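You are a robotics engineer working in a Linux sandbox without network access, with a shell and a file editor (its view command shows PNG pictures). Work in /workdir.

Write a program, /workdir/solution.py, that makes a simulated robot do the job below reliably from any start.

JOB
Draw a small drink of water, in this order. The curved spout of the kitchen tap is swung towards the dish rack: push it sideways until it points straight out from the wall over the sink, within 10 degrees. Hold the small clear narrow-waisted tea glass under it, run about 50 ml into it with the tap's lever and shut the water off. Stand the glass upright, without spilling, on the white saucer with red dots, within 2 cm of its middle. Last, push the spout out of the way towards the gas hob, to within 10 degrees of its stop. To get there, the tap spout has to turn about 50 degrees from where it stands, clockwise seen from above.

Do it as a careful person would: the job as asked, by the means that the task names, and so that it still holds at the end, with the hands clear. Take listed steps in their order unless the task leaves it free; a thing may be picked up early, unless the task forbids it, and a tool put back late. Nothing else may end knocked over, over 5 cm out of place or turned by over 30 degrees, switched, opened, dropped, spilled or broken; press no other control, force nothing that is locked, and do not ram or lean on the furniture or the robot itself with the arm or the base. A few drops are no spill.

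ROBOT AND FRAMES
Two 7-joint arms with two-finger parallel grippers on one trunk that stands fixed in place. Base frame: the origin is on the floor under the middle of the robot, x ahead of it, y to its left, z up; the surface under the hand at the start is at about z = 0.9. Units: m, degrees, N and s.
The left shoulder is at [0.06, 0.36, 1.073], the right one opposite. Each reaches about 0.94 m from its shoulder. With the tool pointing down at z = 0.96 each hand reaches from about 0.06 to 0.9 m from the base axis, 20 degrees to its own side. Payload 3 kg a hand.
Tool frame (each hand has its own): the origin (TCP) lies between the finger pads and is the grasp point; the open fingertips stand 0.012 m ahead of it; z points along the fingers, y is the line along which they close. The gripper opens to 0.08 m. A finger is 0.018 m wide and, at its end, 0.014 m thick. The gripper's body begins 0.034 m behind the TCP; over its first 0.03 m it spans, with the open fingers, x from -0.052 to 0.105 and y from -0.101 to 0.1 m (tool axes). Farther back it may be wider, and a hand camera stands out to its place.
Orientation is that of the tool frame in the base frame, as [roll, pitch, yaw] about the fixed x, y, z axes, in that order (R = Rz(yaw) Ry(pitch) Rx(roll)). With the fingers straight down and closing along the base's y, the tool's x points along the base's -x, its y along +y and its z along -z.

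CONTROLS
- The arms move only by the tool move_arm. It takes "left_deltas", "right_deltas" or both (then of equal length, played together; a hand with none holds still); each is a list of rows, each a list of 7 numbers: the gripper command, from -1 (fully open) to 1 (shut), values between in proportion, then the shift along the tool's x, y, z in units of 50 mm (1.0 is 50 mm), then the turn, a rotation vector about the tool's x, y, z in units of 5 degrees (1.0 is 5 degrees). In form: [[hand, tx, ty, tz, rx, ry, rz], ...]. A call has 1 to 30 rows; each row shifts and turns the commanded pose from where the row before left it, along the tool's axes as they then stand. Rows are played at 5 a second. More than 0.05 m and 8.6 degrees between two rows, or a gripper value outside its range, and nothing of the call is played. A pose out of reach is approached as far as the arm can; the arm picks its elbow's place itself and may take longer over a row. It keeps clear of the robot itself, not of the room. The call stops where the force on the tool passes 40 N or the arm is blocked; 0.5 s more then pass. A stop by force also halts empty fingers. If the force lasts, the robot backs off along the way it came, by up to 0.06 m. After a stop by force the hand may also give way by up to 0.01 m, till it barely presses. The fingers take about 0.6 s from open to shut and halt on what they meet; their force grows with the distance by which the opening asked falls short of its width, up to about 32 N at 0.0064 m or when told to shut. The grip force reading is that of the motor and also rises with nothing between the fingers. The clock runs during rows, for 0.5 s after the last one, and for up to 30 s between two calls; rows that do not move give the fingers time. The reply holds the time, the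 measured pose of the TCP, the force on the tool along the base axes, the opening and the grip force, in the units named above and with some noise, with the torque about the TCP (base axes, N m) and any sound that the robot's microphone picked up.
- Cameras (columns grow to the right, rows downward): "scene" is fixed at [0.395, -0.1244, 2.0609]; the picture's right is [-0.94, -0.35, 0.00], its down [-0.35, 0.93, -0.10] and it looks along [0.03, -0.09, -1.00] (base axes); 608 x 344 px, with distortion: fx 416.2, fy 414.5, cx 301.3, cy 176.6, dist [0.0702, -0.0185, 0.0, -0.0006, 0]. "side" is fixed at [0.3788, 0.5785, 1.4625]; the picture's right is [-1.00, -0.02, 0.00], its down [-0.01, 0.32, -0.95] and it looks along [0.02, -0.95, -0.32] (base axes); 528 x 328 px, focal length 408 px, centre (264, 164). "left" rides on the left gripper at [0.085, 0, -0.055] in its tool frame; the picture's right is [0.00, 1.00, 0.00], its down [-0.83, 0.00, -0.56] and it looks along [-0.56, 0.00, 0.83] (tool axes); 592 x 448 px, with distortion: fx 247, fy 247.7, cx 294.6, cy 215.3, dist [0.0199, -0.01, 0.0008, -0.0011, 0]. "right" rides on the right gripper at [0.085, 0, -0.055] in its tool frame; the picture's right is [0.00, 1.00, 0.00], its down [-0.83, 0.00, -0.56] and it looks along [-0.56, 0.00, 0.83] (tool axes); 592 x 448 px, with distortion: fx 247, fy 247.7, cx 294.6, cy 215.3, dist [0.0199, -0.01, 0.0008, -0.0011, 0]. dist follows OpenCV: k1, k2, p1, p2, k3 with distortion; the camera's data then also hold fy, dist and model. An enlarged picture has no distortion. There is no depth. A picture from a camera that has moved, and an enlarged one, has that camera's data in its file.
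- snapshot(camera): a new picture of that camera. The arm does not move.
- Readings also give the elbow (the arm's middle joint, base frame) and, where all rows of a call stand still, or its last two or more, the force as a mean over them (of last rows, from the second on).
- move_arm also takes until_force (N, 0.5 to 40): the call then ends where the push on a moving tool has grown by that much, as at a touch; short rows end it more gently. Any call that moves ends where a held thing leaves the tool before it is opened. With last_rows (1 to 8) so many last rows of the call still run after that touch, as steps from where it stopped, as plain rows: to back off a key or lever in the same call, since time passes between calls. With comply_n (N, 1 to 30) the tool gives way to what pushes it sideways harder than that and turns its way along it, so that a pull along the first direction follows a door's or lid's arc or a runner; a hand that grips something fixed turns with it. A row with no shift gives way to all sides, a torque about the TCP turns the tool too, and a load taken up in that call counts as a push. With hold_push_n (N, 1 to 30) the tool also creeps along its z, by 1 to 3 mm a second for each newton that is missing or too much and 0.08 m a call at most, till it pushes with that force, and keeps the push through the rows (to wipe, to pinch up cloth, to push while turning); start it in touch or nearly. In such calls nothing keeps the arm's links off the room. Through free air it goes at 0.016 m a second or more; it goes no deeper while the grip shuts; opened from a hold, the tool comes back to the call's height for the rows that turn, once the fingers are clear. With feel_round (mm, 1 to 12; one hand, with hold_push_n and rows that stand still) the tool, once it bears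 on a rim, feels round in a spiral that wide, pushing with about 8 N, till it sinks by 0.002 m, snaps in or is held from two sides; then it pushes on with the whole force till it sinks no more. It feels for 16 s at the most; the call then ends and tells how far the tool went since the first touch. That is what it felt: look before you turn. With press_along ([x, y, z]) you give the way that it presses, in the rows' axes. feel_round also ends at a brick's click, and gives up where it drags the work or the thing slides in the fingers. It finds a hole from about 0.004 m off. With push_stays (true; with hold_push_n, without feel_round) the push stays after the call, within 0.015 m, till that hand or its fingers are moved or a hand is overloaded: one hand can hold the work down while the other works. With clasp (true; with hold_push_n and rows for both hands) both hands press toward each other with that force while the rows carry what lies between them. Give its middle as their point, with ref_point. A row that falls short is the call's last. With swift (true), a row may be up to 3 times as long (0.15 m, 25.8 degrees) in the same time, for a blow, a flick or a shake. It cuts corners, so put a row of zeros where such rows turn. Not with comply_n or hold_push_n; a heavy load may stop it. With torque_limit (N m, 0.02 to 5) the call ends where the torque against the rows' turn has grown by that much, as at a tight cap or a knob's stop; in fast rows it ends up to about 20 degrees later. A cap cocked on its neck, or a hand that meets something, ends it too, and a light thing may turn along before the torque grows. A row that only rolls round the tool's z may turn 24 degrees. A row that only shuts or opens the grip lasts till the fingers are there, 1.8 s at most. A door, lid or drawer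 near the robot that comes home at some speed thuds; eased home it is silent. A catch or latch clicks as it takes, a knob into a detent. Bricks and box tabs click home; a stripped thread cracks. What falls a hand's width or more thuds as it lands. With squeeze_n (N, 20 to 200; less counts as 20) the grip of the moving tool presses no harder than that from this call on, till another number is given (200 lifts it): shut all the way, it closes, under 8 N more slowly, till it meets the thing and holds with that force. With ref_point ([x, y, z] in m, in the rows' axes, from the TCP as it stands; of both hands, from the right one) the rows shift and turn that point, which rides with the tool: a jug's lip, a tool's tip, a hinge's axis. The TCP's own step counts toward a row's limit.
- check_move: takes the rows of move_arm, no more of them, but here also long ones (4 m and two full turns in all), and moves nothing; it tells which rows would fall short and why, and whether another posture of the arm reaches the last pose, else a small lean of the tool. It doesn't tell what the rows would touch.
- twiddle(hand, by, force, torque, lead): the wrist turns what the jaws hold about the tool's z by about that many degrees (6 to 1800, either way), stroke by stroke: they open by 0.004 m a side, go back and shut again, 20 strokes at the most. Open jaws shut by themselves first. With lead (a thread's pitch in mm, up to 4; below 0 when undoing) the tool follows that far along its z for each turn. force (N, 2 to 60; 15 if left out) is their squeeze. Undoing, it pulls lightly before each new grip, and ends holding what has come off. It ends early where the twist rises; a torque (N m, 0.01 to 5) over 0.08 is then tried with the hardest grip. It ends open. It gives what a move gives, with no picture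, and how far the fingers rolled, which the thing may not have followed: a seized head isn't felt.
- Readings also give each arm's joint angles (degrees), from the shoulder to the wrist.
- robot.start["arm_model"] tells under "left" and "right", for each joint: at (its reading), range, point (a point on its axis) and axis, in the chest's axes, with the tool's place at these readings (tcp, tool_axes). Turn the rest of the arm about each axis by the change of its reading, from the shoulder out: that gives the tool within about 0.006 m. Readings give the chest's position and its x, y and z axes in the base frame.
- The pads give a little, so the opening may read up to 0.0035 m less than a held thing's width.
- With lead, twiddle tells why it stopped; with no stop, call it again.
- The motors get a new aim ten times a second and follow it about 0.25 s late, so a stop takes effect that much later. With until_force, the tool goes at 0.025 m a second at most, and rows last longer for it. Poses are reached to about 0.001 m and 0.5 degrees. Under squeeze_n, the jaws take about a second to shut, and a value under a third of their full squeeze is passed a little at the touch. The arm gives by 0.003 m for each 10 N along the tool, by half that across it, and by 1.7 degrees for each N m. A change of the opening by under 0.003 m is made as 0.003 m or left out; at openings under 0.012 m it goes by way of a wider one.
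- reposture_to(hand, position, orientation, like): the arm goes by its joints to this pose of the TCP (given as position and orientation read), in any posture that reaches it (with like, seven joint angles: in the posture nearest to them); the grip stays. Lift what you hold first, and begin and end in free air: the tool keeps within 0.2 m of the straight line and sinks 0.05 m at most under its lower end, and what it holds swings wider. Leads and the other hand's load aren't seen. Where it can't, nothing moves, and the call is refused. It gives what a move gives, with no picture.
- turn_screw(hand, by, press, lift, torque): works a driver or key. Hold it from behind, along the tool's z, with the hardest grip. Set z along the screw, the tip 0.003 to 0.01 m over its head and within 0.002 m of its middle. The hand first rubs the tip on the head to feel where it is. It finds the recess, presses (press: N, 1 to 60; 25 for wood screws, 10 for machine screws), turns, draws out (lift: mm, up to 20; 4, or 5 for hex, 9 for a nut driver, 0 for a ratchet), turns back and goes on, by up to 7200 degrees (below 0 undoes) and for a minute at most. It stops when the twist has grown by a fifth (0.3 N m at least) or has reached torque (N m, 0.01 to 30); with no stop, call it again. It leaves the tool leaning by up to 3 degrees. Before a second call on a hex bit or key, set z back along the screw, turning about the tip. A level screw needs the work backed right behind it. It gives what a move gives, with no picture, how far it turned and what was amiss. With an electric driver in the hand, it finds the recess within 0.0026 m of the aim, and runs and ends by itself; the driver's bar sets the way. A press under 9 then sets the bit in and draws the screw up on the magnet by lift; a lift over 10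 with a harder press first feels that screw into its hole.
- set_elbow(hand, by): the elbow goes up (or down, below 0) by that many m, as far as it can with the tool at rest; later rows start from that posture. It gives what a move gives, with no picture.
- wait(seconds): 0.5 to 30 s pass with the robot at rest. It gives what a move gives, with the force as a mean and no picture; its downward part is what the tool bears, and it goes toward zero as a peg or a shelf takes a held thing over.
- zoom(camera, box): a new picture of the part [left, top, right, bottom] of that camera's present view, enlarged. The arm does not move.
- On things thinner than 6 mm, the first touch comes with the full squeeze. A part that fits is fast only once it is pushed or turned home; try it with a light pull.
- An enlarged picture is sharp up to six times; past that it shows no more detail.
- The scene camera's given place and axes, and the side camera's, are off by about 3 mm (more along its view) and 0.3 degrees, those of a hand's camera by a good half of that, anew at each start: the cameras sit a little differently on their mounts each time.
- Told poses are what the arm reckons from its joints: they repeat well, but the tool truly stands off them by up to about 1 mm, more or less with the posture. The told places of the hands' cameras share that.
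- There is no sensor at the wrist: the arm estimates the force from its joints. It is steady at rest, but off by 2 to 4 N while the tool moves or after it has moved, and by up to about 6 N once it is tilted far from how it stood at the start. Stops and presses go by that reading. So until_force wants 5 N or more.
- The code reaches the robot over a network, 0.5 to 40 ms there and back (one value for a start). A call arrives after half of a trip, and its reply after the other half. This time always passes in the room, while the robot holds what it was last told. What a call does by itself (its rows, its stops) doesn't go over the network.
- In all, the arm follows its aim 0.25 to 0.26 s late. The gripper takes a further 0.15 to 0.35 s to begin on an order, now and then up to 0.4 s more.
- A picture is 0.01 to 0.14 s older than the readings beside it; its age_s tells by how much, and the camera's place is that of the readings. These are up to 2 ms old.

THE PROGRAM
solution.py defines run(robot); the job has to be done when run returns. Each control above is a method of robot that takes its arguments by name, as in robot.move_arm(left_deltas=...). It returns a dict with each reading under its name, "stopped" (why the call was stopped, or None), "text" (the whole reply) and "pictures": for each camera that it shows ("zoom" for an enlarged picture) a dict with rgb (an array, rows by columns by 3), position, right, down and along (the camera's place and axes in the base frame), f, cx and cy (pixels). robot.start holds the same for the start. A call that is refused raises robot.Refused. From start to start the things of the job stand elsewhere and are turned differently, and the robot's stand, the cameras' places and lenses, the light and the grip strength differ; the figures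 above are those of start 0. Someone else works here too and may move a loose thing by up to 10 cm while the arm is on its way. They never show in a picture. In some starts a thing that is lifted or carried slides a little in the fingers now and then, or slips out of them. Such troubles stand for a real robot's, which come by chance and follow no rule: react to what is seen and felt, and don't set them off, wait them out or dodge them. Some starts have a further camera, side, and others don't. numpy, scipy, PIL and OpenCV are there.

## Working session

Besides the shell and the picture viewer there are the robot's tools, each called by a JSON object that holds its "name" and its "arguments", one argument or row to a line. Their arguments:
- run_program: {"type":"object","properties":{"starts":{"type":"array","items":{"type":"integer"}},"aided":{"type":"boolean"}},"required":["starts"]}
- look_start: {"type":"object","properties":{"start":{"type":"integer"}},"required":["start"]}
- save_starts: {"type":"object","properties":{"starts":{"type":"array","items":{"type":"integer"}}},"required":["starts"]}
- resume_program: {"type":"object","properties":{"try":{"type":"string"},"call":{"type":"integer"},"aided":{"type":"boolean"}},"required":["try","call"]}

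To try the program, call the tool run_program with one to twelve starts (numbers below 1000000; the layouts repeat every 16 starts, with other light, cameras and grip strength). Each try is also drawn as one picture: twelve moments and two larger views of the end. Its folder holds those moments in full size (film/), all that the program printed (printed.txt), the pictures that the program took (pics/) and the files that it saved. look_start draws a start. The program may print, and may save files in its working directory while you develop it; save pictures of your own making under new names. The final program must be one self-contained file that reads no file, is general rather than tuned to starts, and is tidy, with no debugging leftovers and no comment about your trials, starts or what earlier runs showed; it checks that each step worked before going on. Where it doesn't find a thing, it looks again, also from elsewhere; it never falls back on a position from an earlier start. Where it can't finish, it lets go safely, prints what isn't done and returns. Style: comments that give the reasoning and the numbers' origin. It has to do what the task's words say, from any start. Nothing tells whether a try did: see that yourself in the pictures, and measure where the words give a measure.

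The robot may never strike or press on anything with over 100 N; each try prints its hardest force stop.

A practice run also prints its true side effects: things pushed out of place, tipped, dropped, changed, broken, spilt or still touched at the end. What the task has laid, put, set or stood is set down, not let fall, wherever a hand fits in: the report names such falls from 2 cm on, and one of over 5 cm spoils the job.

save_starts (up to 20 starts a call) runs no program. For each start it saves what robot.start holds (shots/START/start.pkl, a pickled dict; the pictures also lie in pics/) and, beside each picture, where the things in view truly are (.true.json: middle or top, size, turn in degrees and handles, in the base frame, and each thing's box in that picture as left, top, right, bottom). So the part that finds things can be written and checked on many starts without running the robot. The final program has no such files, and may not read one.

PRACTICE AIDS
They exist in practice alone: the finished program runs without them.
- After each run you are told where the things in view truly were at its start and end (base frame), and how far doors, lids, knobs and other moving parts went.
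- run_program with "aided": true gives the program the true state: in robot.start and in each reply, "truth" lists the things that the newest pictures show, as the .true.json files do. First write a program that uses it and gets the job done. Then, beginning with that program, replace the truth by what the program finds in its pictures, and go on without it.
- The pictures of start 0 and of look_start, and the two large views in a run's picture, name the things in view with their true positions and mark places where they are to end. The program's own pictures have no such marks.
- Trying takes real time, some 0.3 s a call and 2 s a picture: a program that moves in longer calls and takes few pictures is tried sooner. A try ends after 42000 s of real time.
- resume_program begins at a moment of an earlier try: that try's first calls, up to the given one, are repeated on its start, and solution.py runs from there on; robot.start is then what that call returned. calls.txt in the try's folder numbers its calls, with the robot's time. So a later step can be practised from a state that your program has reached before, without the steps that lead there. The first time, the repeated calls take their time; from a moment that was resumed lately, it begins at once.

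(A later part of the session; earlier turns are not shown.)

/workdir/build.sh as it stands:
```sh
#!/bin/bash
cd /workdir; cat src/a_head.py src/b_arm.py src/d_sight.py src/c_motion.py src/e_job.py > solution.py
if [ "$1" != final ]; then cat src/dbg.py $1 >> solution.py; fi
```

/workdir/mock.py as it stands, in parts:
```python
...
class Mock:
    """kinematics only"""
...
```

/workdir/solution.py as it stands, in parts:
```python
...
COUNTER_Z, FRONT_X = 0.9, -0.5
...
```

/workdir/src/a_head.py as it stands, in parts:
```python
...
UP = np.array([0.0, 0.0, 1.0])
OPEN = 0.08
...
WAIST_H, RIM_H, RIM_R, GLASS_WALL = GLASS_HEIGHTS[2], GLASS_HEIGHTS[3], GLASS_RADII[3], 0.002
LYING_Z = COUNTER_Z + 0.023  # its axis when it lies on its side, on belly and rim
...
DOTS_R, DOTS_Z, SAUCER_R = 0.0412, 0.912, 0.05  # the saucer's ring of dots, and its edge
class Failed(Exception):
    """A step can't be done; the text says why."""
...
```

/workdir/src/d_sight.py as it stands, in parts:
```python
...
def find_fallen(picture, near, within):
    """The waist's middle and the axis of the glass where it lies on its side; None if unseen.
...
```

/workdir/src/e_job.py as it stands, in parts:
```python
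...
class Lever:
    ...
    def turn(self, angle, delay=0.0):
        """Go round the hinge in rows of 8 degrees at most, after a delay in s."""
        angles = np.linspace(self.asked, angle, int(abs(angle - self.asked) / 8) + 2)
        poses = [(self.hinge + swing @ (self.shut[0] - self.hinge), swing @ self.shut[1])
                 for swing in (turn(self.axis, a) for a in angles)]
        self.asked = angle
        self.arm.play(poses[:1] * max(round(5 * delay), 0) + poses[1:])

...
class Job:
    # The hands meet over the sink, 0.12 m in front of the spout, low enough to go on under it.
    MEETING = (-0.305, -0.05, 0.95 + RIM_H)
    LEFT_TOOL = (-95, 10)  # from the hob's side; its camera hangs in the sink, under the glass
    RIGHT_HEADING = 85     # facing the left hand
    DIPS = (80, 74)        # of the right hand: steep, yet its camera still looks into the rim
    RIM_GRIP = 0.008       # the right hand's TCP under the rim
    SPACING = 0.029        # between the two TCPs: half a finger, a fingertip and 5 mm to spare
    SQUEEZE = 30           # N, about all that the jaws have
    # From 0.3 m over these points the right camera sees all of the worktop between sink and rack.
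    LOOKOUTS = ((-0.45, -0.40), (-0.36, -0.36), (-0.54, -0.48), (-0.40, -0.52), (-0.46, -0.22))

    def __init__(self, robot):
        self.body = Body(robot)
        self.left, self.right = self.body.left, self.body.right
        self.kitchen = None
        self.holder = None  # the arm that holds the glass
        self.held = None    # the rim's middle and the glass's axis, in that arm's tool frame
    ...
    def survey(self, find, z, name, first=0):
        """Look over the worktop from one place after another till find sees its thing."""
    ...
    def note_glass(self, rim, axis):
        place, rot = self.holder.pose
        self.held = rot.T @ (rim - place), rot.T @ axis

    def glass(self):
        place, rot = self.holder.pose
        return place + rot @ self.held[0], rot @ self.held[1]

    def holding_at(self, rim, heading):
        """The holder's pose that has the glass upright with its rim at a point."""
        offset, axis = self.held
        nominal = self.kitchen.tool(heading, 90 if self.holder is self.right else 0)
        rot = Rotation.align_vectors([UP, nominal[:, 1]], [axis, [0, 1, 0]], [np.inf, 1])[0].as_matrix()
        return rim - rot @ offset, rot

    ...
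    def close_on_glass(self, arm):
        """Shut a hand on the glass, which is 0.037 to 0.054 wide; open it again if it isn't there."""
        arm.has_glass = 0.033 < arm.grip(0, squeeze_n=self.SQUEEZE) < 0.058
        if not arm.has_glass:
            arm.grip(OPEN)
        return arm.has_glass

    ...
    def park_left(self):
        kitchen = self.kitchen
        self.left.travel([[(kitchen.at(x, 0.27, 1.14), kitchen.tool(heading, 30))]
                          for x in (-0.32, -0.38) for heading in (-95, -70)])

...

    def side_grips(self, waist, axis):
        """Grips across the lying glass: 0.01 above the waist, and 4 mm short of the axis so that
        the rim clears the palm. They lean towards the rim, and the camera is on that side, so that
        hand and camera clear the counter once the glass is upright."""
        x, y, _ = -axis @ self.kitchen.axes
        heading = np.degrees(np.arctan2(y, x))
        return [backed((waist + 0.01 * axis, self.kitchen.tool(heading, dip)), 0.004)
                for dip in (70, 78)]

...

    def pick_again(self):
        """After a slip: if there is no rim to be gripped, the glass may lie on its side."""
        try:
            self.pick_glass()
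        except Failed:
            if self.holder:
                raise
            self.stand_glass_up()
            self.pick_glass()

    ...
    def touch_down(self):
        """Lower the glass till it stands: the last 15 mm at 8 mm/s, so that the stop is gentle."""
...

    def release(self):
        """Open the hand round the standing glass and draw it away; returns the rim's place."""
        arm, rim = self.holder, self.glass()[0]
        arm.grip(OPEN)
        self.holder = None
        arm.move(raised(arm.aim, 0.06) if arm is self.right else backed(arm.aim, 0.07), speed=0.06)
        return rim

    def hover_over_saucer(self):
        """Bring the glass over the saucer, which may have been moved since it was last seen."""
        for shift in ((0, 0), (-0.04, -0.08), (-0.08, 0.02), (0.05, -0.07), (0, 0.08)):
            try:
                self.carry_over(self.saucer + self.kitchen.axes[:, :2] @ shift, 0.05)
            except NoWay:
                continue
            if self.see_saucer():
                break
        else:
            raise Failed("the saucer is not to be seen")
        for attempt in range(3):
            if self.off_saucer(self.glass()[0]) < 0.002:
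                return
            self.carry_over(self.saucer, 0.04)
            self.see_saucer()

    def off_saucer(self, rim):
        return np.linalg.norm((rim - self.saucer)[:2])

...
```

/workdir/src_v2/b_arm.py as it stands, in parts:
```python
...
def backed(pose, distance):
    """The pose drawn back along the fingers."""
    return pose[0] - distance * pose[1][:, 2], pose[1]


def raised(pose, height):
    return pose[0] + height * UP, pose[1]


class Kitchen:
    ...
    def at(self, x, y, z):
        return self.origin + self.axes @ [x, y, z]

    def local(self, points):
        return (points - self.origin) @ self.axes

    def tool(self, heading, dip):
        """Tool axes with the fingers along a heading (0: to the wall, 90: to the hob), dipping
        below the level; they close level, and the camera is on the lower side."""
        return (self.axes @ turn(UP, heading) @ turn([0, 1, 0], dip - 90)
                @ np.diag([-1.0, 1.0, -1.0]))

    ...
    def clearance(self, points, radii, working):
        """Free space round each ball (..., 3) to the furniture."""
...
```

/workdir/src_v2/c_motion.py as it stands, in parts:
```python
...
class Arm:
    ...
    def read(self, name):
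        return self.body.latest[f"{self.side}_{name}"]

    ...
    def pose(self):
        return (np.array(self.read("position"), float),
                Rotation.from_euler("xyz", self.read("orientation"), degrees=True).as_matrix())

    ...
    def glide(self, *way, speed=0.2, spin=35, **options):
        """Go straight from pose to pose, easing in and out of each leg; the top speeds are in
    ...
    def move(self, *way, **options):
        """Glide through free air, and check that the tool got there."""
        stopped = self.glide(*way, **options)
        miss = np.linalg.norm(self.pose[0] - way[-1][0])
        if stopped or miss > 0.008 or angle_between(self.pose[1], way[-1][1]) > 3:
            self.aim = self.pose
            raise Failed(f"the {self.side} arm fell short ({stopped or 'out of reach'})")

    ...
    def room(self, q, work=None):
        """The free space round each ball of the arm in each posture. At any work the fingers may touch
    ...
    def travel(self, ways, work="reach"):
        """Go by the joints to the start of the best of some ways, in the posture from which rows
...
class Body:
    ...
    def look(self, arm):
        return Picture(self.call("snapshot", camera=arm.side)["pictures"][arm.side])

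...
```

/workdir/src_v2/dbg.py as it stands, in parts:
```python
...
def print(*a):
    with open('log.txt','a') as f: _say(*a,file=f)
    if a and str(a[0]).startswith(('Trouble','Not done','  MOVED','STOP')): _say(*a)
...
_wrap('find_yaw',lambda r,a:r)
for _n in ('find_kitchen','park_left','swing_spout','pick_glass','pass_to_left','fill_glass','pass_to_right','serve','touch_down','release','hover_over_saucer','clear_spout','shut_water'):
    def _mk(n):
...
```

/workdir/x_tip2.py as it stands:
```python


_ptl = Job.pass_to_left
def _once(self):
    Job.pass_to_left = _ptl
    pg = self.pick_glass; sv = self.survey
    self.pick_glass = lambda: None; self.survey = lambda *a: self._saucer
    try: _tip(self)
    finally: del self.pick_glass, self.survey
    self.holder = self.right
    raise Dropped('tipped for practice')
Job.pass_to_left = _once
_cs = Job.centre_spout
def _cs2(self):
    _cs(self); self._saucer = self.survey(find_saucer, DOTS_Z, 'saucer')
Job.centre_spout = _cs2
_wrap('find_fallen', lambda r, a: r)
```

```bash
cd /workdir && cp src/e_job.py e_job_variant1.bak && python3 - <<'E'
s=open('src/e_job.py').read()
a=s.index('    def side_grips(self, waist, axis):'); b=s.index('    def pick_again(self):')
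new='''    def side_grip(self, waist, axis, roll, dip):
        """A grip across the lying glass: 0.01 above the waist, and 4 mm short of the axis so that
        the rim clears the palm. With no roll the camera is on the rim's side."""
        x, y, _ = -axis @ self.kitchen.axes
        rot = self.kitchen.tool(np.degrees(np.arctan2(y, x)), dip) @ turn(UP, roll)
        return backed((waist + 0.01 * axis, rot), 0.004)

    def take_fallen(self, styles):
        """Lift the lying glass in the style of grip that has the most room; returns that style."""
        right, seen = self.right, None
        for attempt in range(4):
            waist, axis = seen or self.survey(find_fallen, LYING_Z, "the glass", first=attempt)
            grips = [self.side_grip(waist, axis, *style) for style in styles]
            right.grip(OPEN)
            above, grip = right.travel([[raised(g, 0.1), g] for g in grips])
            seen = find_fallen(self.body.look(right), waist, 0.05)
            if seen is None or np.linalg.norm(seen[0] - waist) > 0.005 or seen[1] @ axis < 0.99:
                continue
            if not right.glide(grip, speed=0.04, until_force=10) and self.close_on_glass(right):
                self.holder, self.filled = right, False
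                self.note_glass(waist + (RIM_H - WAIST_H) * axis, axis)
                right.move(above, speed=0.06)
                return next(style for style, g in zip(styles, grips) if g is grip)
            right.move(above, speed=0.08)
            seen = None
        raise Failed("the fallen glass can't be gripped")

    def stand_glass_up(self):
        """Turn the fallen glass upright and stand it where it first stood. If it has to be taken in
        a grip that is no good for that, first lay it in the open, with its rim towards the wall."""
        kitchen, right = self.kitchen, self.right
        self.saucer = self.survey(find_saucer, DOTS_Z, "the saucer")
        style = self.take_fallen(self.RIGHTING_GRIPS + self.OTHER_GRIPS)
        if style in self.OTHER_GRIPS:
            spots = [kitchen.at(-0.4, y, LYING_Z) for y in (-0.52, -0.41, -0.3)]
            grips = [self.side_grip(spot, kitchen.tool(heading, 0)[:, 2], *style)
                     for spot in spots if self.off_saucer(spot) > SAUCER_R + RIM_H / 2 + 0.01
                     for heading in (-30, 0)]
            right.glide(right.travel([[raised(g, 0.1), g] for g in grips])[1], speed=0.04, until_force=8)
            self.release()
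            self.take_fallen(self.RIGHTING_GRIPS)
        rim = self.first_place + RIM_H * UP
        right.travel([[self.holding_at(rim + h * UP, heading) for h in (0.09, 0.002)]
                      for heading in range(0, 360, 30)])
        self.touch_down()
        self.release()

'''
s=s[:a]+new+s[b:]
s=s.replace('''    # From 0.3 m over these points''','''    # Roll and dip of the grips on a fallen glass. To right it, the hand has to lean towards the rim
    # with its camera on that side: only then do both clear the counter once the glass is upright.
    RIGHTING_GRIPS = [(0, 70), (0, 78)]
    OTHER_GRIPS = [(0, 90), (0, 105), (180, 75), (180, 90), (180, 105)]
    # From 0.3 m over these points''')
open('src/e_job.py','w').write(s)
E
cat > t79.py <<'E'
import sys,time
import numpy as np
from mock import Mock
src=''.join(open('src/'+f).read() for f in('a_head.py','b_arm.py','d_sight.py','c_motion.py','e_job.py'))
rng=np.random.default_rng(int(sys.argv[1])); ok=n=rel=0; t0=time.time()
while time.time()-t0<420:
    i=n%16
    ns={}; exec(src,ns); m=Mock(i,ns); th=m.th; UP=ns['UP']; T=np.array(th['tap spout']['pivot'][:2]); g=np.array(th['tea glass']['centre'][:2])
    ns['Body'].look=lambda s,*a:None
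    j=ns['Job'](m); k=j.kitchen=j.body.kitchen=ns['Kitchen'](T,0); k.spout_angle=0; j.first_place=np.r_[g,0.9]
    while True:
        yaw=rng.uniform(0,360); a=ns['turn'](UP,yaw)[:,0]; w=np.r_[g+rng.normal(0,0.025,2),0.923]+0.05*a
        if np.allclose(k.clearance(np.array([w+0.036*a,w,w-0.05*a]),0,True),0.023): break
    S=[(w,a)]; ns['find_fallen']=lambda *x:S[-1]; n+=1
    r0=j.release
    def r():
        rim,ax=j.glass(); S.append((rim-0.036*ax,ax)); return r0()
    j.release=r
    j.park_left(); ns['find_saucer']=lambda *x:np.r_[th['tea saucer']['centre'][:2],0.9]
    try: j.stand_glass_up(); ok+=1; rel+=len(S)>2
    except ns['Failed'] as e: print(i,np.round(k.local(w)[:2],2),round(yaw),'holding' if j.holder else 'free','stage',len(S),flush=True)
print(ok,'of',n,'relaid',rel)
E
(python3 t79.py 1 > /tmp/m1.txt 2>&1 & python3 t79.py 2 > /tmp/m2.txt 2>&1; wait); tail -qn1 /tmp/m1.txt /tmp/m2.txt; grep -c holding /tmp/m1.txt /tmp/m2.txt; grep -h "holding\|stage 2" /tmp/m1.txt /tmp/m2.txt | head -20
```

```text
226 of 288 relaid 186
224 of 297 relaid 190
/tmp/m1.txt:18
/tmp/m2.txt:29
4 [-0.39 -0.3 ] 119 holding stage 1
5 [-0.38 -0.53] 163 holding stage 1
4 [-0.38 -0.41] 230 holding stage 1
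5 [-0.39 -0.56] 239 holding stage 1
4 [-0.4  -0.36] 231 holding stage 1
9 [-0.26 -0.28] 221 holding stage 1
4 [-0.37 -0.28] 94 holding stage 1
5 [-0.3  -0.54] 35 holding stage 1
5 [-0.3  -0.51] 15 holding stage 1
4 [-0.38 -0.3 ] 141 holding stage 1
4 [-0.41 -0.39] 227 holding stage 1
5 [-0.32 -0.51] 58 holding stage 1
5 [-0.34 -0.48] 166 holding stage 1
4 [-0.42 -0.28] 149 holding stage 1
4 [-0.42 -0.29] 115 holding stage 1
5 [-0.39 -0.48] 104 holding stage 1
4 [-0.38 -0.34] 99 holding stage 1
5 [-0.38 -0.56] 226 holding stage 1
4 [-0.43 -0.3 ] 156 holding stage 1
5 [-0.36 -0.59] 228 holding stage 1
```

```bash
cd /workdir && python3 - <<'E'
s=open('src/e_job.py').read()
a=s.index('    def take_fallen(self, styles):'); b=s.index('    def pick_again(self):')
new='''    def take_fallen(self, styles):
        """Lift the lying glass in the style of grip that has the most room. Returns that style, or
        None if none of them gets down to it."""
        right, seen = self.right, None
        right.grip(OPEN)
        for attempt in range(4):
            waist, axis = seen or self.survey(find_fallen, LYING_Z, "the glass", first=attempt)
            grips = [self.side_grip(waist, axis, *style) for style in styles]
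            try:
                above, grip = right.travel([[raised(g, 0.1), g] for g in grips])
            except NoWay:
                break
            seen = find_fallen(self.body.look(right), waist, 0.05)
            if seen is None or np.linalg.norm(seen[0] - waist) > 0.005 or seen[1] @ axis < 0.99:
                continue
            if not right.glide(grip, speed=0.04, until_force=10) and self.close_on_glass(right):
                self.holder, self.filled = right, False
                self.note_glass(waist + (RIM_H - WAIST_H) * axis, axis)
            right.move(above, speed=0.06)
            return next((style for style, g in zip(styles, grips) if g is grip and self.holder), None)
        return None

    def lay_in_the_open(self):
        """Lay the fallen glass clear of the rack and the saucer, with its rim towards the wall."""
        kitchen, right = self.kitchen, self.right
        self.saucer = self.survey(find_saucer, DOTS_Z, "the saucer")
        style = self.take_fallen(self.OTHER_GRIPS)
        if style:
            spots = [kitchen.at(x, y, LYING_Z) for x in (-0.36, -0.42) for y in (-0.52, -0.41, -0.3)]
            grips = [self.side_grip(spot, kitchen.tool(heading, 0)[:, 2], *style)
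                     for spot in spots if self.off_saucer(spot) > SAUCER_R + WAIST_H + 0.01
                     for heading in (-30, -60, 30)]
            _, grip = right.travel([[raised(g, 0.1), g] for g in grips])
            right.glide(grip, speed=0.04, until_force=8)
            self.release()

    def stand_glass_up(self):
        """Turn the fallen glass upright and stand it where it first stood."""
        if not self.take_fallen(self.RIGHTING_GRIPS):
            self.lay_in_the_open()
            if not self.take_fallen(self.RIGHTING_GRIPS):
                raise Failed("the fallen glass can't be gripped")
        rim = self.first_place + RIM_H * UP
        self.right.travel([[self.holding_at(rim + h * UP, heading) for h in (0.09, 0.002)]
                           for heading in range(0, 360, 30)])
        self.touch_down()
        self.release()

'''
s=s[:a]+new+s[b:]
open('src/e_job.py','w').write(s)
E
(python3 t79.py 1 > /tmp/m1.txt 2>&1 & python3 t79.py 2 > /tmp/m2.txt 2>&1; wait); tail -qn1 /tmp/m1.txt /tmp/m2.txt; grep -c holding /tmp/m1.txt /tmp/m2.txt; grep -h "holding\|stage 2" /tmp/m1.txt /tmp/m2.txt | head -20
```

```text
326 of 381 relaid 73
325 of 385 relaid 87
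/tmp/m1.txt:0
/tmp/m2.txt:0
```

```bash
cd /workdir && python3 - <<'E'
s=open('src/e_job.py').read()
a=s.index('    def take_fallen(self, styles):'); b=s.index('    def stand_glass_up(self):')
new='''    def take_fallen(self, styles):
        """Lift the lying glass in the style of grip that has the most room. Returns the success."""
        right, seen = self.right, None
        right.grip(OPEN)
        for attempt in range(4):
            waist, axis = seen or self.survey(find_fallen, LYING_Z, "the glass", first=attempt)
            grips = [self.side_grip(waist, axis, *style) for style in styles]
            try:
                above, grip = right.travel([[raised(g, 0.1), g] for g in grips])
            except NoWay:
                return False
            seen = find_fallen(self.body.look(right), waist, 0.05)
            if seen and np.linalg.norm(seen[0] - waist) < 0.005 and seen[1] @ axis > 0.99:
                if not right.glide(grip, speed=0.04, until_force=10) and self.close_on_glass(right):
                    self.holder, self.filled = right, False
                    self.note_glass(waist + (RIM_H - WAIST_H) * axis, axis)
                right.move(above, speed=0.06)
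                break
        return self.holder is right

    def lying_at(self, waist, heading):
        """The holder's pose that has the lying glass at a point, with its rim along a heading."""
        axis, tool_up = self.kitchen.tool(heading, 0)[:, 2], UP @ self.holder.pose[1]
        rot = Rotation.align_vectors([UP, axis], [tool_up, self.held[1]])[0].as_matrix()
        return waist + (RIM_H - WAIST_H) * axis - rot @ self.held[0], rot

    def lay_in_the_open(self):
        """Move the fallen glass clear of the rack and the saucer, with its rim towards the wall."""
        self.saucer = self.survey(find_saucer, DOTS_Z, "the saucer")
        if self.take_fallen(self.OTHER_GRIPS):
            spots = [self.kitchen.at(x, y, LYING_Z) for x in (-0.36, -0.42) for y in (-0.52, -0.41, -0.3)]
            ways = [[self.lying_at(spot + h * UP, heading) for h in (0.1, 0)]
                    for spot in spots if self.off_saucer(spot) > SAUCER_R + WAIST_H + 0.01
                    for heading in (-30, -60, 30)]
            self.right.glide(self.right.travel(ways)[1], speed=0.04, until_force=8)
            self.release()

'''
s=s[:a]+new+s[b:]
open('src/e_job.py','w').write(s)
E
sed -i 's/<420/<200/' t79.py
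(python3 t79.py 1 > /tmp/m1.txt 2>&1 & python3 t79.py 2 > /tmp/m2.txt 2>&1; wait); tail -qn1 /tmp/m1.txt /tmp/m2.txt; grep -c holding /tmp/m1.txt /tmp/m2.txt; grep -h "holding\|stage 2" /tmp/m1.txt /tmp/m2.txt | head -20; ./build.sh "x_tip0.py x_tip2.py"; awk 'length>105{print FILENAME": "FNR}' src/[a-e]_*.py
```

```text
171 of 204 relaid 37
171 of 203 relaid 44
/tmp/m1.txt:0
/tmp/m2.txt:0
src/e_job.py: 288
```

```bash
cd /workdir && python3 - <<'E'
s=open('src/e_job.py').read()
s=s.replace('''            spots = [self.kitchen.at(x, y, LYING_Z) for x in (-0.36, -0.42) for y in (-0.52, -0.41, -0.3)]
''','''            spots = [self.kitchen.at(x, y, LYING_Z)
                     for x in (-0.36, -0.42) for y in (-0.52, -0.41, -0.3)]
''')
open('src/e_job.py','w').write(s)
d=open('src/dbg.py').read()
d=d.replace("'clear_spout','shut_water'):","'clear_spout','shut_water','take_fallen','lay_in_the_open','stand_glass_up'):")
open('src/dbg.py','w').write(d)
E
./build.sh "x_tip0.py x_tip2.py"; python3 -m py_compile solution.py
```

```text
(no output)
```

{"name": "run_program", "arguments": {
  "starts": [200,203,6086]
}}

```text
start 200: the program ran to its end; ended at 280 s after 211 calls; force stops 0; side effects: none; picture: runs/045_start200/film.png
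truly, at the start (base frame, m): tap spout middle [0.688, -0.274, 1.117], turned to 50.0 degrees (shut -35.0, open 50.0); tea glass middle [0.329, -0.559, 0.943], turned -7.0 degrees; tea saucer middle [0.37, -0.414, 0.908], turned 91.0 degrees; serving spoon middle [0.58, -0.621, 1.005], turned 119.0 degrees; serving spoon middle [0.623, -0.624, 1.009], turned 34.0 degrees; serving spoon middle [0.601, -0.656, 1.003], turned -82.0 degrees; blue dish cloth middle [0.374, 0.117, 0.916], its own corners [[0.287, 0.147, 0.901], [0.335, 0.047, 0.902], [0.454, 0.029, 0.901], [0.414, 0.229, 0.924]], 51% lying open; cutlery cup middle [0.6, -0.635, 0.967], turned -90.0 degrees; glass wall cupboard door middle [0.528, -0.421, 1.754], turned to 0.0 degrees (shut 0.0, open 92.0); jar of pepper paste middle [0.63, -0.5, 0.95], turned -94.0 degrees; soap pump middle [0.75, -0.355, 1.06], slid to -0.0 (shut 0.0, open 0.014)
truly, at the end (base frame, m): tap spout middle [0.669, -0.149, 1.117], turned to -32.4 degrees (shut -35.0, open 50.0); tea glass middle [0.37, -0.418, 0.948], turned 4.0 degrees; tea saucer middle [0.37, -0.413, 0.908], turned 91.0 degrees; blue dish cloth middle [0.374, 0.117, 0.916], its own corners [[0.287, 0.147, 0.901], [0.335, 0.047, 0.902], [0.454, 0.029, 0.901], [0.414, 0.229, 0.924]], 51% lying open; back left hob knob middle [0.52, 0.275, 0.97], turned to 0.0 degrees (shut 0.0, open 160.0); front right hob knob middle [0.605, 0.275, 0.97], turned to 0.0 degrees (shut 0.0, open 160.0); silk posy in foam middle [0.74, 0.06, 1.026], turned -90.0 degrees; lace pot middle [0.74, 0.058, 0.963], turned -90.0 degrees; back right hob knob middle [0.69, 0.275, 0.97], turned to 0.0 degrees (shut 0.0, open 160.0); steel soup pot lid middle [0.455, 0.455, 1.089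], turned -90.0 degrees; kitchen tap lever middle [0.694, -0.271, 0.967], turned to -0.0 degrees (shut 0.0, open 48.0); steel soup pot middle [0.455, 0.455, 1.027], turned -90.0 degrees; soap pump middle [0.75, -0.355, 1.06], slid to -0.0 (shut 0.0, open 0.014); hob drawer middle [0.476, 0.279, 0.764], slid to 0.0 (shut 0.0, open 0.379)
truly, parts that move: tap spout turns from -35 (shut) to 50 (open) degrees: 50 at the start, -32.4 to 50 on the way, -32.4 at the end; glass wall cupboard door turns from 0 (shut) to 92 (open) degrees: 0 at the start, 0 to 0 on the way, 0 at the end; soap pump slides from 0 (shut) to 14 (open) mm: -0 at the start, -0 to -0 on the way, -0 at the end; front left hob knob turns from 0 (shut) to 160 (open) degrees: 0 at the start, 0 to 0 on the way, 0 at the end; hob spark button slides from 0 (shut) to 3 (open) mm: -0 at the start, -0 to -0 on the way, -0 at the end; back left hob knob turns from 0 (shut) to 160 (open) degrees: 0 at the start, 0 to 0 on the way, 0 at the end; front right hob knob turns from 0 (shut) to 160 (open) degrees: 0 at the start, 0 to 0 on the way, 0 at the end; back right hob knob turns from 0 (shut) to 160 (open) degrees: 0 at the start, 0 to 0 on the way, 0 at the end
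Trouble: tipped for practice; looking for it.

start 203: the program ran to its end; ended at 64 s after 43 calls; force stops 0; side effects: tea glass tipped; picture: runs/045_start203/film.png
truly, at the start (base frame, m): tap spout middle [0.638, -0.223, 1.117], turned to 50.0 degrees (shut -35.0, open 50.0); tea glass middle [0.29, -0.704, 0.943], turned 71.0 degrees; tea saucer middle [0.376, -0.46, 0.908], turned -67.0 degrees; serving spoon middle [0.53, -0.571, 1.005], turned 119.0 degrees; glass wall cupboard door middle [0.478, -0.371, 1.754], turned to 0.0 degrees (shut 0.0, open 92.0); serving spoon middle [0.574, -0.574, 1.009], turned 34.0 degrees; serving spoon middle [0.552, -0.606, 1.003], turned -82.0 degrees
truly, at the end (base frame, m): tap spout middle [0.604, -0.15, 1.117], turned to 0.2 degrees (shut -35.0, open 50.0); tea glass middle [0.388, -0.644, 0.921], turned 110.0 degrees; tea saucer middle [0.376, -0.46, 0.908], turned -67.0 degrees; serving spoon middle [0.53, -0.571, 1.005], turned 119.0 degrees; serving spoon middle [0.552, -0.606, 1.003], turned -82.0 degrees; blue dish cloth middle [0.324, 0.167, 0.916], its own corners [[0.237, 0.197, 0.901], [0.285, 0.097, 0.902], [0.404, 0.079, 0.901], [0.364, 0.279, 0.924]], 51% lying open; serving spoon middle [0.574, -0.574, 1.009], turned 34.0 degrees; cutlery cup middle [0.55, -0.585, 0.967], turned -90.0 degrees; front left hob knob middle [0.385, 0.325, 0.97], turned to 0.0 degrees (shut 0.0, open 160.0); yoghurt tub middle [0.38, -0.902, 1.006], turned -90.0 degrees; hob spark button middle [0.305, 0.325, 0.964], slid to -0.0 (shut 0.0, open 0.003); back left hob knob middle [0.47, 0.325, 0.97], turned to 0.0 degrees (shut 0.0, open 160.0); yoghurt tub middle [0.38, -0.902,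 0.972], turned -90.0 degrees; yoghurt tub middle [0.38, -0.902, 0.938], turned -90.0 degrees; front right hob knob middle [0.555, 0.325, 0.97], turned to 0.0 degrees (shut 0.0, open 160.0); dish rack middle [0.61, -0.72, 0.963], turned -90.0 degrees
truly, parts that move: tap spout turns from -35 (shut) to 50 (open) degrees: 50 at the start, 0.2 to 50 on the way, 0.2 at the end; glass wall cupboard door turns from 0 (shut) to 92 (open) degrees: 0 at the start, 0 to 0 on the way, 0 at the end; front left hob knob turns from 0 (shut) to 160 (open) degrees: 0 at the start, 0 to 0 on the way, 0 at the end; hob spark button slides from 0 (shut) to 3 (open) mm: -0 at the start, -0 to -0 on the way, -0 at the end; back left hob knob turns from 0 (shut) to 160 (open) degrees: 0 at the start, 0 to 0 on the way, 0 at the end; front right hob knob turns from 0 (shut) to 160 (open) degrees: 0 at the start, 0 to 0 on the way, 0 at the end; back right hob knob turns from 0 (shut) to 160 (open) degrees: 0 at the start, 0 to 0 on the way, 0 at the end; kitchen tap lever turns from 0 (shut) to 48 (open) degrees: -0 at the start, -0 to -0 on the way, -0 at the end
Trouble: tipped for practice; looking for it.
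STOP #43 stopped in row 8 (right hand): the arm was blocked (hand on something outside); the commanded pose is now the measured one ['the right wrist leant on something, up to 14 N']
Not done: fill the glass and stand it on the saucer; push the spout towards the hob. Reason: the right arm fell short (stopped in row 8 (right hand): the arm was blocked (hand on something outside); the commanded pose is now the measured one).

start 6086: the program ran to its end; ended at 78 s after 48 calls; force stops 0; side effects: tea glass tipped; picture: runs/045_start6086/film.png
truly, at the start (base frame, m): tap spout middle [0.688, -0.173, 1.117], turned to 50.0 degrees (shut -35.0, open 50.0); tea glass middle [0.291, -0.608, 0.943], turned 163.0 degrees; tea saucer middle [0.469, -0.362, 0.908], turned -15.0 degrees; glass wall cupboard door middle [0.528, -0.321, 1.754], turned to 0.0 degrees (shut 0.0, open 92.0); serving spoon middle [0.58, -0.521, 1.005], turned 119.0 degrees; serving spoon middle [0.624, -0.524, 1.009], turned 34.0 degrees; serving spoon middle [0.602, -0.556, 1.003], turned -82.0 degrees
truly, at the end (base frame, m): tap spout middle [0.654, -0.104, 1.117], turned to 2.2 degrees (shut -35.0, open 50.0); tea glass middle [0.416, -0.587, 0.922], turned 85.0 degrees; tea saucer middle [0.469, -0.362, 0.908], turned -15.0 degrees; serving spoon middle [0.58, -0.521, 1.005], turned 119.0 degrees; blue dish cloth middle [0.374, 0.217, 0.916], its own corners [[0.287, 0.247, 0.901], [0.335, 0.147, 0.902], [0.454, 0.129, 0.901], [0.414, 0.329, 0.924]], 51% lying open; serving spoon middle [0.602, -0.556, 1.003], turned -82.0 degrees; hob spark button middle [0.355, 0.375, 0.964], slid to -0.0 (shut 0.0, open 0.003); serving spoon middle [0.624,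 -0.524, 1.009], turned 34.0 degrees; front left hob knob middle [0.435, 0.375, 0.97], turned to 0.0 degrees (shut 0.0, open 160.0); cutlery cup middle [0.6, -0.535, 0.967], turned -90.0 degrees; back left hob knob middle [0.52, 0.375, 0.97], turned to 0.0 degrees (shut 0.0, open 160.0); yoghurt tub middle [0.43, -0.852, 1.006], turned -90.0 degrees; yoghurt tub middle [0.43, -0.852, 0.972], turned -90.0 degrees; yoghurt tub middle [0.43, -0.852, 0.938], turned -90.0 degrees; jar of pepper paste middle [0.63, -0.4, 0.95], turned -94.0 degrees; dish rack middle [0.66, -0.67, 0.963], turned -90.0 degrees
truly, parts that move: tap spout turns from -35 (shut) to 50 (open) degrees: 50 at the start, 2.2 to 50 on the way, 2.2 at the end; glass wall cupboard door turns from 0 (shut) to 92 (open) degrees: 0 at the start, 0 to 0 on the way, 0 at the end; hob spark button slides from 0 (shut) to 3 (open) mm: -0 at the start, -0 to -0 on the way, -0 at the end; front left hob knob turns from 0 (shut) to 160 (open) degrees: 0 at the start, 0 to 0 on the way, 0 at the end; back left hob knob turns from 0 (shut) to 160 (open) degrees: 0 at the start, 0 to 0 on the way, 0 at the end; front right hob knob turns from 0 (shut) to 160 (open) degrees: 0 at the start, 0 to 0 on the way, 0 at the end; back right hob knob turns from 0 (shut) to 160 (open) degrees: 0 at the start, 0 to 0 on the way, 0 at the end; soap pump slides from 0 (shut) to 14 (open) mm: -0 at the start, -0 to -0 on the way, -0 at the end
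Trouble: tipped for practice; looking for it.
STOP #48 stopped in row 8 (right hand): the arm was blocked (hand on something outside); the commanded pose is now the measured one ['the right wrist leant on something, up to 40 N', 'hardest press of base, trunk or arm so far: 39 N']
Not done: fill the glass and stand it on the saucer; push the spout towards the hob. Reason: the right arm fell short (stopped in row 8 (right hand): the arm was blocked (hand on something outside); the commanded pose is now the measured one).
```

```bash
cd /workdir && tail -14 runs/045_start203/log.txt | cut -c1-220; tail -14 runs/045_start6086/log.txt | cut -c1-220; grep "==\|find_fallen" runs/045_start200/log.txt | cut -c1-120 | sed -n 1,30p
```

```text
   fit_rim (([ 0.2895, -0.705 ,  0.9865]), 'tilt 0.5', None) 0.00
#33 47.5 move r [0.2898, -0.7049, 0.9779] F [-0.5, -0.9, 1.1] w 0.0497 28.0 q [27, -80, -76, 141, -64, 88, -70]    
#34 49.4 move r [0.2895, -0.7048, 1.0285] F [-0.8, -0.6, -0.9] w 0.0497 27.7 q [28, -79, -70, 138, -58, 92, -70]    
   fit_rim (([ 0.2878, -0.7044,  1.0372]), 'tilt 0.6', None) 0.00
#36 52.1 move r [0.3181, -0.6847, 1.0071] F [-0.7, -1.0, -0.8] w 0.0497 28.1 q [27, -75, -72, 143, -60, 80, -38]    
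#37 54.6 move r [0.3634, -0.6585, 0.9749] F [-1.7, 0.0, -0.2] w 0.0497 27.2 q [56, -44, -81, 135, -62, 95, -22]    
#38 55.9 move r [0.3632, -0.6585, 0.9749] F [-1.2, -0.6, 0.7] w 0.0796 0.1 q [56, -44, -81, 135, -62, 95, -22]    
#40 58.7 move r [0.3622, -0.6589, 1.0748] F [-0.9, -0.4, 1.3] w 0.0796 0.1 q [50, -44, -68, 128, -56, 105, -28]    
Trouble: tipped for practice; looking for it.
== release
#42 62.1 move r [0.3623, -0.6587, 1.0746] F [-0.9, -0.6, 0.9] w 0.0796 0.0 q [50, -44, -68, 128, -56, 105, -28]    
#43 64.1 move r [0.3611, -0.6591, 1.1228] F [-0.8, -0.1, 0.6] w 0.0796 0.0 q [49, -44, -63, 124, -54, 111, -31]   stopped in row 8 (right hand): the arm was blocked (hand on something outside); the commanded pose is now 
STOP #43 stopped in row 8 (right hand): the arm was blocked (hand on something outside); the commanded pose is now the measured one ['the right wrist leant on something, up to 14 N']
Not done: fill the glass and stand it on the saucer; push the spout towards the hob. Reason: the right arm fell short (stopped in row 8 (right hand): the arm was blocked (hand on something outside); the commanded pose is
#37 55.6 move r [0.2894, -0.6074, 0.9778] F [-0.9, 0.1, 0.0] w 0.0498 31.9 q [31, -75, -70, 150, -59, 95, -146]    
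#38 57.6 move r [0.29, -0.6077, 1.0277] F [0.1, -0.2, -1.3] w 0.0498 32.1 q [32, -75, -63, 146, -53, 100, -147]    
   fit_rim (([ 0.2897, -0.6103,  1.0365]), 'tilt 1.6', None) 0.00
#40 64.6 move r [0.3325, -0.5733, 1.007] F [-0.6, -0.6, -1.2] w 0.0498 31.9 q [9, -53, -54, 161, -40, 56, -19]    
#41 65.8 move r [0.3327, -0.5735, 1.007] F [-1.0, -0.4, -1.0] w 0.0498 32.1 q [8, -53, -53, 162, -40, 56, -16]    
#42 68.3 move r [0.3841, -0.568, 0.9739] F [-0.6, 1.0, -0.5] w 0.0498 31.7 q [33, -6, -58, 136, -19, 78, -20]    
#43 69.6 move r [0.3844, -0.5678, 0.9736] F [-0.4, 0.9, -0.1] w 0.0798 0.0 q [33, -6, -58, 136, -19, 78, -20]    
#45 72.4 move r [0.3843, -0.5688, 1.073] F [-0.8, -0.1, -1.0] w 0.0798 0.1 q [32, -18, -53, 128, -24, 95, -16]    
Trouble: tipped for practice; looking for it.
== release
#47 75.9 move r [0.3844, -0.5684, 1.0735] F [-0.6, 0.3, -0.7] w 0.0798 0.0 q [32, -18, -53, 127, -24, 95, -16]    
#48 78.0 move r [0.3818, -0.5681, 1.1266] F [-0.5, 0.0, 0.1] w 0.0798 0.2 q [31, -20, -49, 122, -24, 104, -17]   stopped in row 8 (right hand): the arm was blocked (hand on something outside); the commanded pose is now t
STOP #48 stopped in row 8 (right hand): the arm was blocked (hand on something outside); the commanded pose is now the measured one ['the right wrist leant on something, up to 40 N', 'hardest press of base, trunk or arm 
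Not done: fill the glass and stand it on the saucer; push the spout towards the hob. Reason: the right arm fell short (stopped in row 8 (right hand): the arm was blocked (hand on something outside); the commanded pose is
== find_kitchen
== park_left
== swing_spout
== pick_glass
== release
== park_left
== pick_glass
== stand_glass_up
== take_fallen
   find_fallen (([ 0.3697, -0.6566,  0.923 ]), ([-0.4384, -0.8988,  0.    ])) 0.00
   find_fallen (([ 0.3712, -0.6566,  0.923 ]), ([-0.4384, -0.8988,  0.    ])) 0.00
== touch_down
== release
== pick_glass
== pass_to_left
== fill_glass
== shut_water
== pass_to_right
== serve
== hover_over_saucer
== touch_down
== release
== clear_spout
== park_left
== swing_spout
```

View /workdir/runs/045_start6086/film.png

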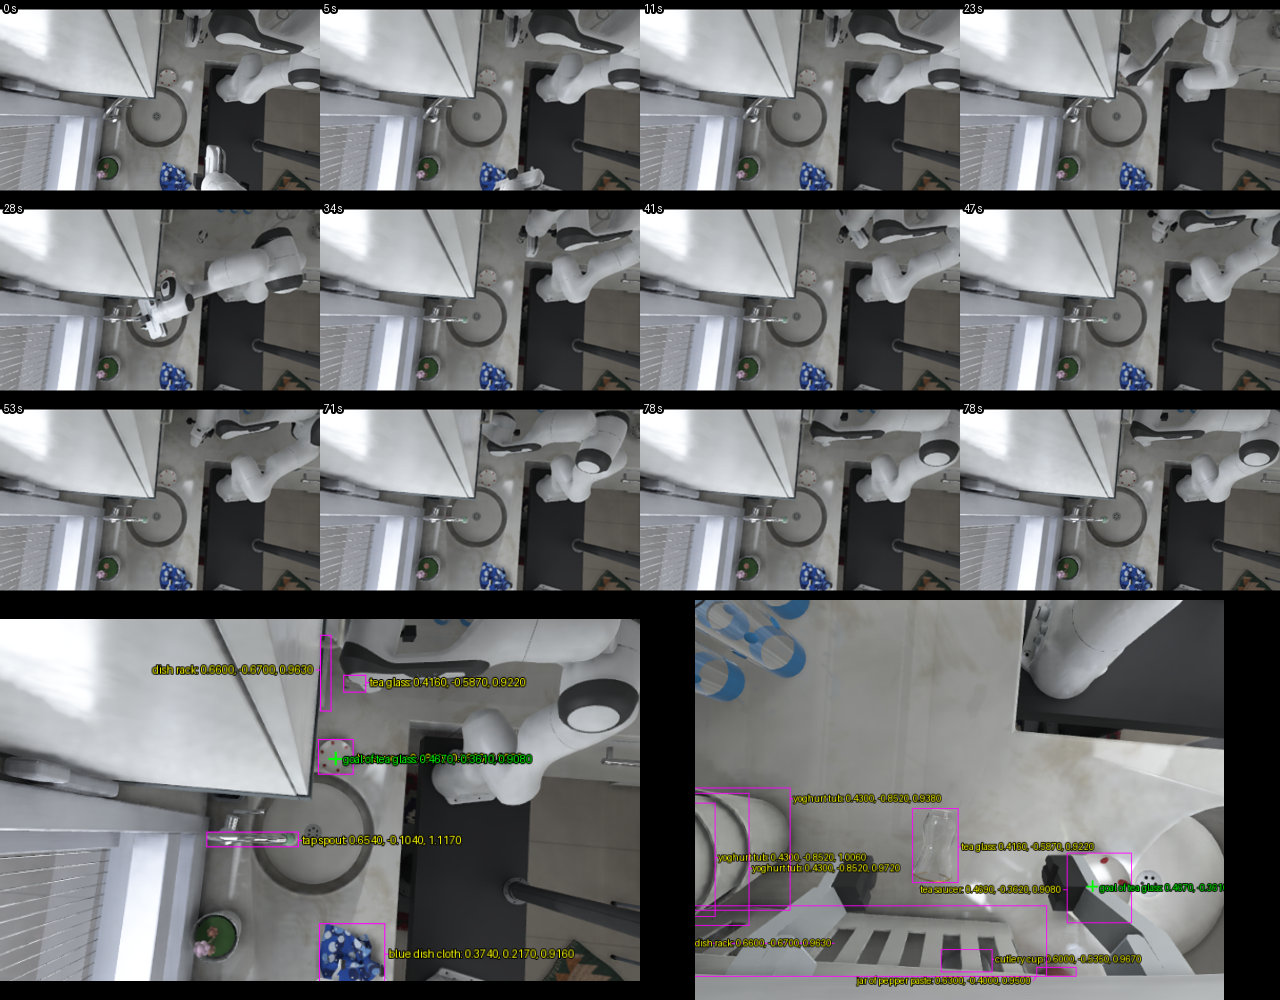

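```bash
cd /workdir && python3 - <<'E'
s=open('src/e_job.py').read()
old=s[s.index('    def release(self):'):s.index('    def hover_over_saucer(self):')]
new='''    def release(self):
        """Open the hand and draw it clear of the glass; returns the rim's place. The right hand
        rises no higher than it has to over a standing rim, as its wrist may be under the cupboard."""
        arm, rim = self.holder, self.glass()[0]
        arm.grip(OPEN)
        self.holder = None
        rise = np.clip(COUNTER_Z + RIM_H + 0.057 - arm.aim[0][2], 0, 0.06)
        arm.move(raised(arm.aim, rise) if arm is self.right else backed(arm.aim, 0.07), speed=0.06)
        return rim

'''
open('src/e_job.py','w').write(s.replace(old,new))
E
./build.sh "x_tip0.py x_tip2.py"; python3 -m py_compile solution.py; grep -A3 "== release" runs/045_start200/log.txt | cut -c1-100
```

```text
== release
#47 69.1 move r [0.374, -0.6142, 1.0751] F [-0.7, 2.7, 0.0] w 0.0796 0.0 q [29, -83, -76, 142, -27, 
#48 71.2 move r [0.3733, -0.6147, 1.1346] F [0.7, 2.2, -0.2] w 0.0796 0.0 q [30, -81, -68, 138, -22,
== park_left
--
== release
#83 125.0 move r [0.378, -0.5358, 0.9637] F [0.9, -1.6, -1.1] w 0.08 0.0 q [45, 9, -44, 144, -54, 89
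#84 127.2 move r [0.3782, -0.5354, 1.0236] F [0.9, -1.6, -1.1] w 0.08 0.1 q [46, -3, -44, 144, -58, 
== pick_glass
--
== release
#193 254.2 move r [0.3726, -0.4188, 0.9838] F [0.7, 0.5, 0.8] w 0.08 0.1 q [60, -76, -67, 155, -56, 
#194 256.4 move r [0.3716, -0.4182, 1.0437] F [0.4, 0.9, -0.8] w 0.08 0.2 q [61, -75, -59, 150, -48,
   fit_rim (([ 0.3711, -0.4195,  0.9911]), 'tilt 0.8', None) 0.00
```

{"name": "run_program", "arguments": {
  "starts": [203,6086,200]
}}

```text
start 203: the program ran to its end; ended at 355 s after 241 calls; force stops 0; side effects: none; picture: runs/046_start203/film.png
truly, at the start (base frame, m): tap spout middle [0.638, -0.223, 1.117], turned to 50.0 degrees (shut -35.0, open 50.0); tea glass middle [0.29, -0.704, 0.943], turned 71.0 degrees; tea saucer middle [0.376, -0.46, 0.908], turned -67.0 degrees; serving spoon middle [0.53, -0.571, 1.005], turned 119.0 degrees; glass wall cupboard door middle [0.478, -0.371, 1.754], turned to 0.0 degrees (shut 0.0, open 92.0); serving spoon middle [0.574, -0.574, 1.009], turned 34.0 degrees; serving spoon middle [0.552, -0.606, 1.003], turned -82.0 degrees
truly, at the end (base frame, m): tap spout middle [0.62, -0.098, 1.117], turned to -33.0 degrees (shut -35.0, open 50.0); tea glass middle [0.375, -0.455, 0.948], turned 144.0 degrees; tea saucer middle [0.376, -0.46, 0.908], turned -67.0 degrees; blue dish cloth middle [0.324, 0.167, 0.916], its own corners [[0.237, 0.197, 0.901], [0.285, 0.097, 0.902], [0.404, 0.079, 0.901], [0.364, 0.279, 0.924]], 51% lying open; silk posy in foam middle [0.69, 0.11, 1.026], turned -90.0 degrees; lace pot middle [0.69, 0.108, 0.963], turned -90.0 degrees; back right hob knob middle [0.64, 0.325, 0.97], turned to 0.0 degrees (shut 0.0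, open 160.0); kitchen tap lever middle [0.644, -0.22, 0.967], turned to -0.0 degrees (shut 0.0, open 48.0); soap pump middle [0.7, -0.305, 1.06], slid to -0.0 (shut 0.0, open 0.014)
truly, parts that move: tap spout turns from -35 (shut) to 50 (open) degrees: 50 at the start, -33 to 50 on the way, -33 at the end; glass wall cupboard door turns from 0 (shut) to 92 (open) degrees: 0 at the start, 0 to 0 on the way, 0 at the end; front left hob knob turns from 0 (shut) to 160 (open) degrees: 0 at the start, 0 to 0 on the way, 0 at the end; hob spark button slides from 0 (shut) to 3 (open) mm: -0 at the start, -0 to -0 on the way, -0 at the end; back left hob knob turns from 0 (shut) to 160 (open) degrees: 0 at the start, 0 to 0 on the way, 0 at the end; front right hob knob turns from 0 (shut) to 160 (open) degrees: 0 at the start, 0 to 0 on the way, 0 at the end; back right hob knob turns from 0 (shut) to 160 (open) degrees: 0 at the start, 0 to 0 on the way, 0 at the end; kitchen tap lever turns from 0 (shut) to 48 (open) degrees: -0 at the start, -0 to 3.9 on the way, -0 at the end
Trouble: tipped for practice; looking for it.

start 6086: the program ran to its end; ended at 408 s after 278 calls; force stops 0; side effects: none; picture: runs/046_start6086/film.png
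truly, at the start (base frame, m): tap spout middle [0.688, -0.173, 1.117], turned to 50.0 degrees (shut -35.0, open 50.0); tea glass middle [0.291, -0.608, 0.943], turned 163.0 degrees; tea saucer middle [0.469, -0.362, 0.908], turned -15.0 degrees; glass wall cupboard door middle [0.528, -0.321, 1.754], turned to 0.0 degrees (shut 0.0, open 92.0); serving spoon middle [0.58, -0.521, 1.005], turned 119.0 degrees; serving spoon middle [0.624, -0.524, 1.009], turned 34.0 degrees; serving spoon middle [0.602, -0.556, 1.003], turned -82.0 degrees
truly, at the end (base frame, m): tap spout middle [0.667, -0.051, 1.117], turned to -30.6 degrees (shut -35.0, open 50.0); tea glass middle [0.466, -0.363, 0.948], turned -156.0 degrees; tea saucer middle [0.469, -0.362, 0.908], turned -15.0 degrees; blue dish cloth middle [0.374, 0.217, 0.916], its own corners [[0.287, 0.247, 0.901], [0.335, 0.147, 0.902], [0.454, 0.129, 0.901], [0.414, 0.329, 0.924]], 51% lying open; kitchen tap lever middle [0.694, -0.17, 0.967], turned to -0.0 degrees (shut 0.0, open 48.0); silk posy in foam middle [0.74, 0.16, 1.026], turned -90.0 degrees; lace pot middle [0.74, 0.158, 0.963], turned -90.0 degrees; back right hob knob middle [0.69, 0.375, 0.97], turned to 0.0 degrees (shut 0.0, open 160.0); soap pump middle [0.75, -0.255, 1.06], slid to -0.0 (shut 0.0, open 0.014)
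truly, parts that move: tap spout turns from -35 (shut) to 50 (open) degrees: 50 at the start, -30.6 to 50 on the way, -30.6 at the end; glass wall cupboard door turns from 0 (shut) to 92 (open) degrees: 0 at the start, 0 to 0 on the way, 0 at the end; hob spark button slides from 0 (shut) to 3 (open) mm: -0 at the start, -0 to -0 on the way, -0 at the end; front left hob knob turns from 0 (shut) to 160 (open) degrees: 0 at the start, 0 to 0 on the way, 0 at the end; back left hob knob turns from 0 (shut) to 160 (open) degrees: 0 at the start, 0 to 0 on the way, 0 at the end; front right hob knob turns from 0 (shut) to 160 (open) degrees: 0 at the start, 0 to 0 on the way, 0 at the end; back right hob knob turns from 0 (shut) to 160 (open) degrees: 0 at the start, 0 to 0 on the way, 0 at the end; soap pump slides from 0 (shut) to 14 (open) mm: -0 at the start, -0 to -0 on the way, -0 at the end
Trouble: tipped for practice; looking for it.
STOP #83 stopped in row 6 (right hand): the held thing left the tool; the commanded pose is now the measured one []
Trouble: the glass slipped out of the fingers; looking for it.

start 200: the program ran to its end; ended at 354 s after 272 calls; force stops 0; side effects: none; picture: runs/046_start200/film.png
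truly, at the start (base frame, m): tap spout middle [0.688, -0.274, 1.117], turned to 50.0 degrees (shut -35.0, open 50.0); tea glass middle [0.329, -0.559, 0.943], turned -7.0 degrees; tea saucer middle [0.37, -0.414, 0.908], turned 91.0 degrees; serving spoon middle [0.58, -0.621, 1.005], turned 119.0 degrees; serving spoon middle [0.623, -0.624, 1.009], turned 34.0 degrees; serving spoon middle [0.601, -0.656, 1.003], turned -82.0 degrees; blue dish cloth middle [0.374, 0.117, 0.916], its own corners [[0.287, 0.147, 0.901], [0.335, 0.047, 0.902], [0.454, 0.029, 0.901], [0.414, 0.229, 0.924]], 51% lying open; cutlery cup middle [0.6, -0.635, 0.967], turned -90.0 degrees; glass wall cupboard door middle [0.528, -0.421, 1.754], turned to 0.0 degrees (shut 0.0, open 92.0); jar of pepper paste middle [0.63, -0.5, 0.95], turned -94.0 degrees; soap pump middle [0.75, -0.355, 1.06], slid to -0.0 (shut 0.0, open 0.014)
truly, at the end (base frame, m): tap spout middle [0.669, -0.148, 1.117], turned to -32.7 degrees (shut -35.0, open 50.0); tea glass middle [0.373, -0.416, 0.948], turned 21.0 degrees; tea saucer middle [0.37, -0.414, 0.908], turned 91.0 degrees; blue dish cloth middle [0.374, 0.117, 0.916], its own corners [[0.287, 0.147, 0.901], [0.335, 0.047, 0.902], [0.454, 0.029, 0.901], [0.414, 0.229, 0.924]], 51% lying open; back left hob knob middle [0.52, 0.275, 0.97], turned to 0.0 degrees (shut 0.0, open 160.0); front right hob knob middle [0.605, 0.275, 0.97], turned to 0.0 degrees (shut 0.0, open 160.0); silk posy in foam middle [0.74, 0.06, 1.026], turned -90.0 degrees; lace pot middle [0.74, 0.058, 0.963], turned -90.0 degrees; back right hob knob middle [0.69, 0.275, 0.97], turned to 0.0 degrees (shut 0.0, open 160.0); steel soup pot lid middle [0.455, 0.455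, 1.089], turned -90.0 degrees; kitchen tap lever middle [0.694, -0.271, 0.967], turned to -0.0 degrees (shut 0.0, open 48.0); steel soup pot middle [0.455, 0.455, 1.027], turned -90.0 degrees; soap pump middle [0.75, -0.355, 1.06], slid to -0.0 (shut 0.0, open 0.014); hob drawer middle [0.476, 0.279, 0.764], slid to 0.0 (shut 0.0, open 0.379)
truly, parts that move: tap spout turns from -35 (shut) to 50 (open) degrees: 50 at the start, -32.7 to 50 on the way, -32.7 at the end; glass wall cupboard door turns from 0 (shut) to 92 (open) degrees: 0 at the start, 0 to 0 on the way, 0 at the end; soap pump slides from 0 (shut) to 14 (open) mm: -0 at the start, -0 to -0 on the way, -0 at the end; front left hob knob turns from 0 (shut) to 160 (open) degrees: 0 at the start, 0 to 0 on the way, 0 at the end; hob spark button slides from 0 (shut) to 3 (open) mm: -0 at the start, -0 to -0 on the way, -0 at the end; back left hob knob turns from 0 (shut) to 160 (open) degrees: 0 at the start, 0 to 0 on the way, 0 at the end; front right hob knob turns from 0 (shut) to 160 (open) degrees: 0 at the start, 0 to 0 on the way, 0 at the end; back right hob knob turns from 0 (shut) to 160 (open) degrees: 0 at the start, 0 to 0 on the way, 0 at the end
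Trouble: tipped for practice; looking for it.
```

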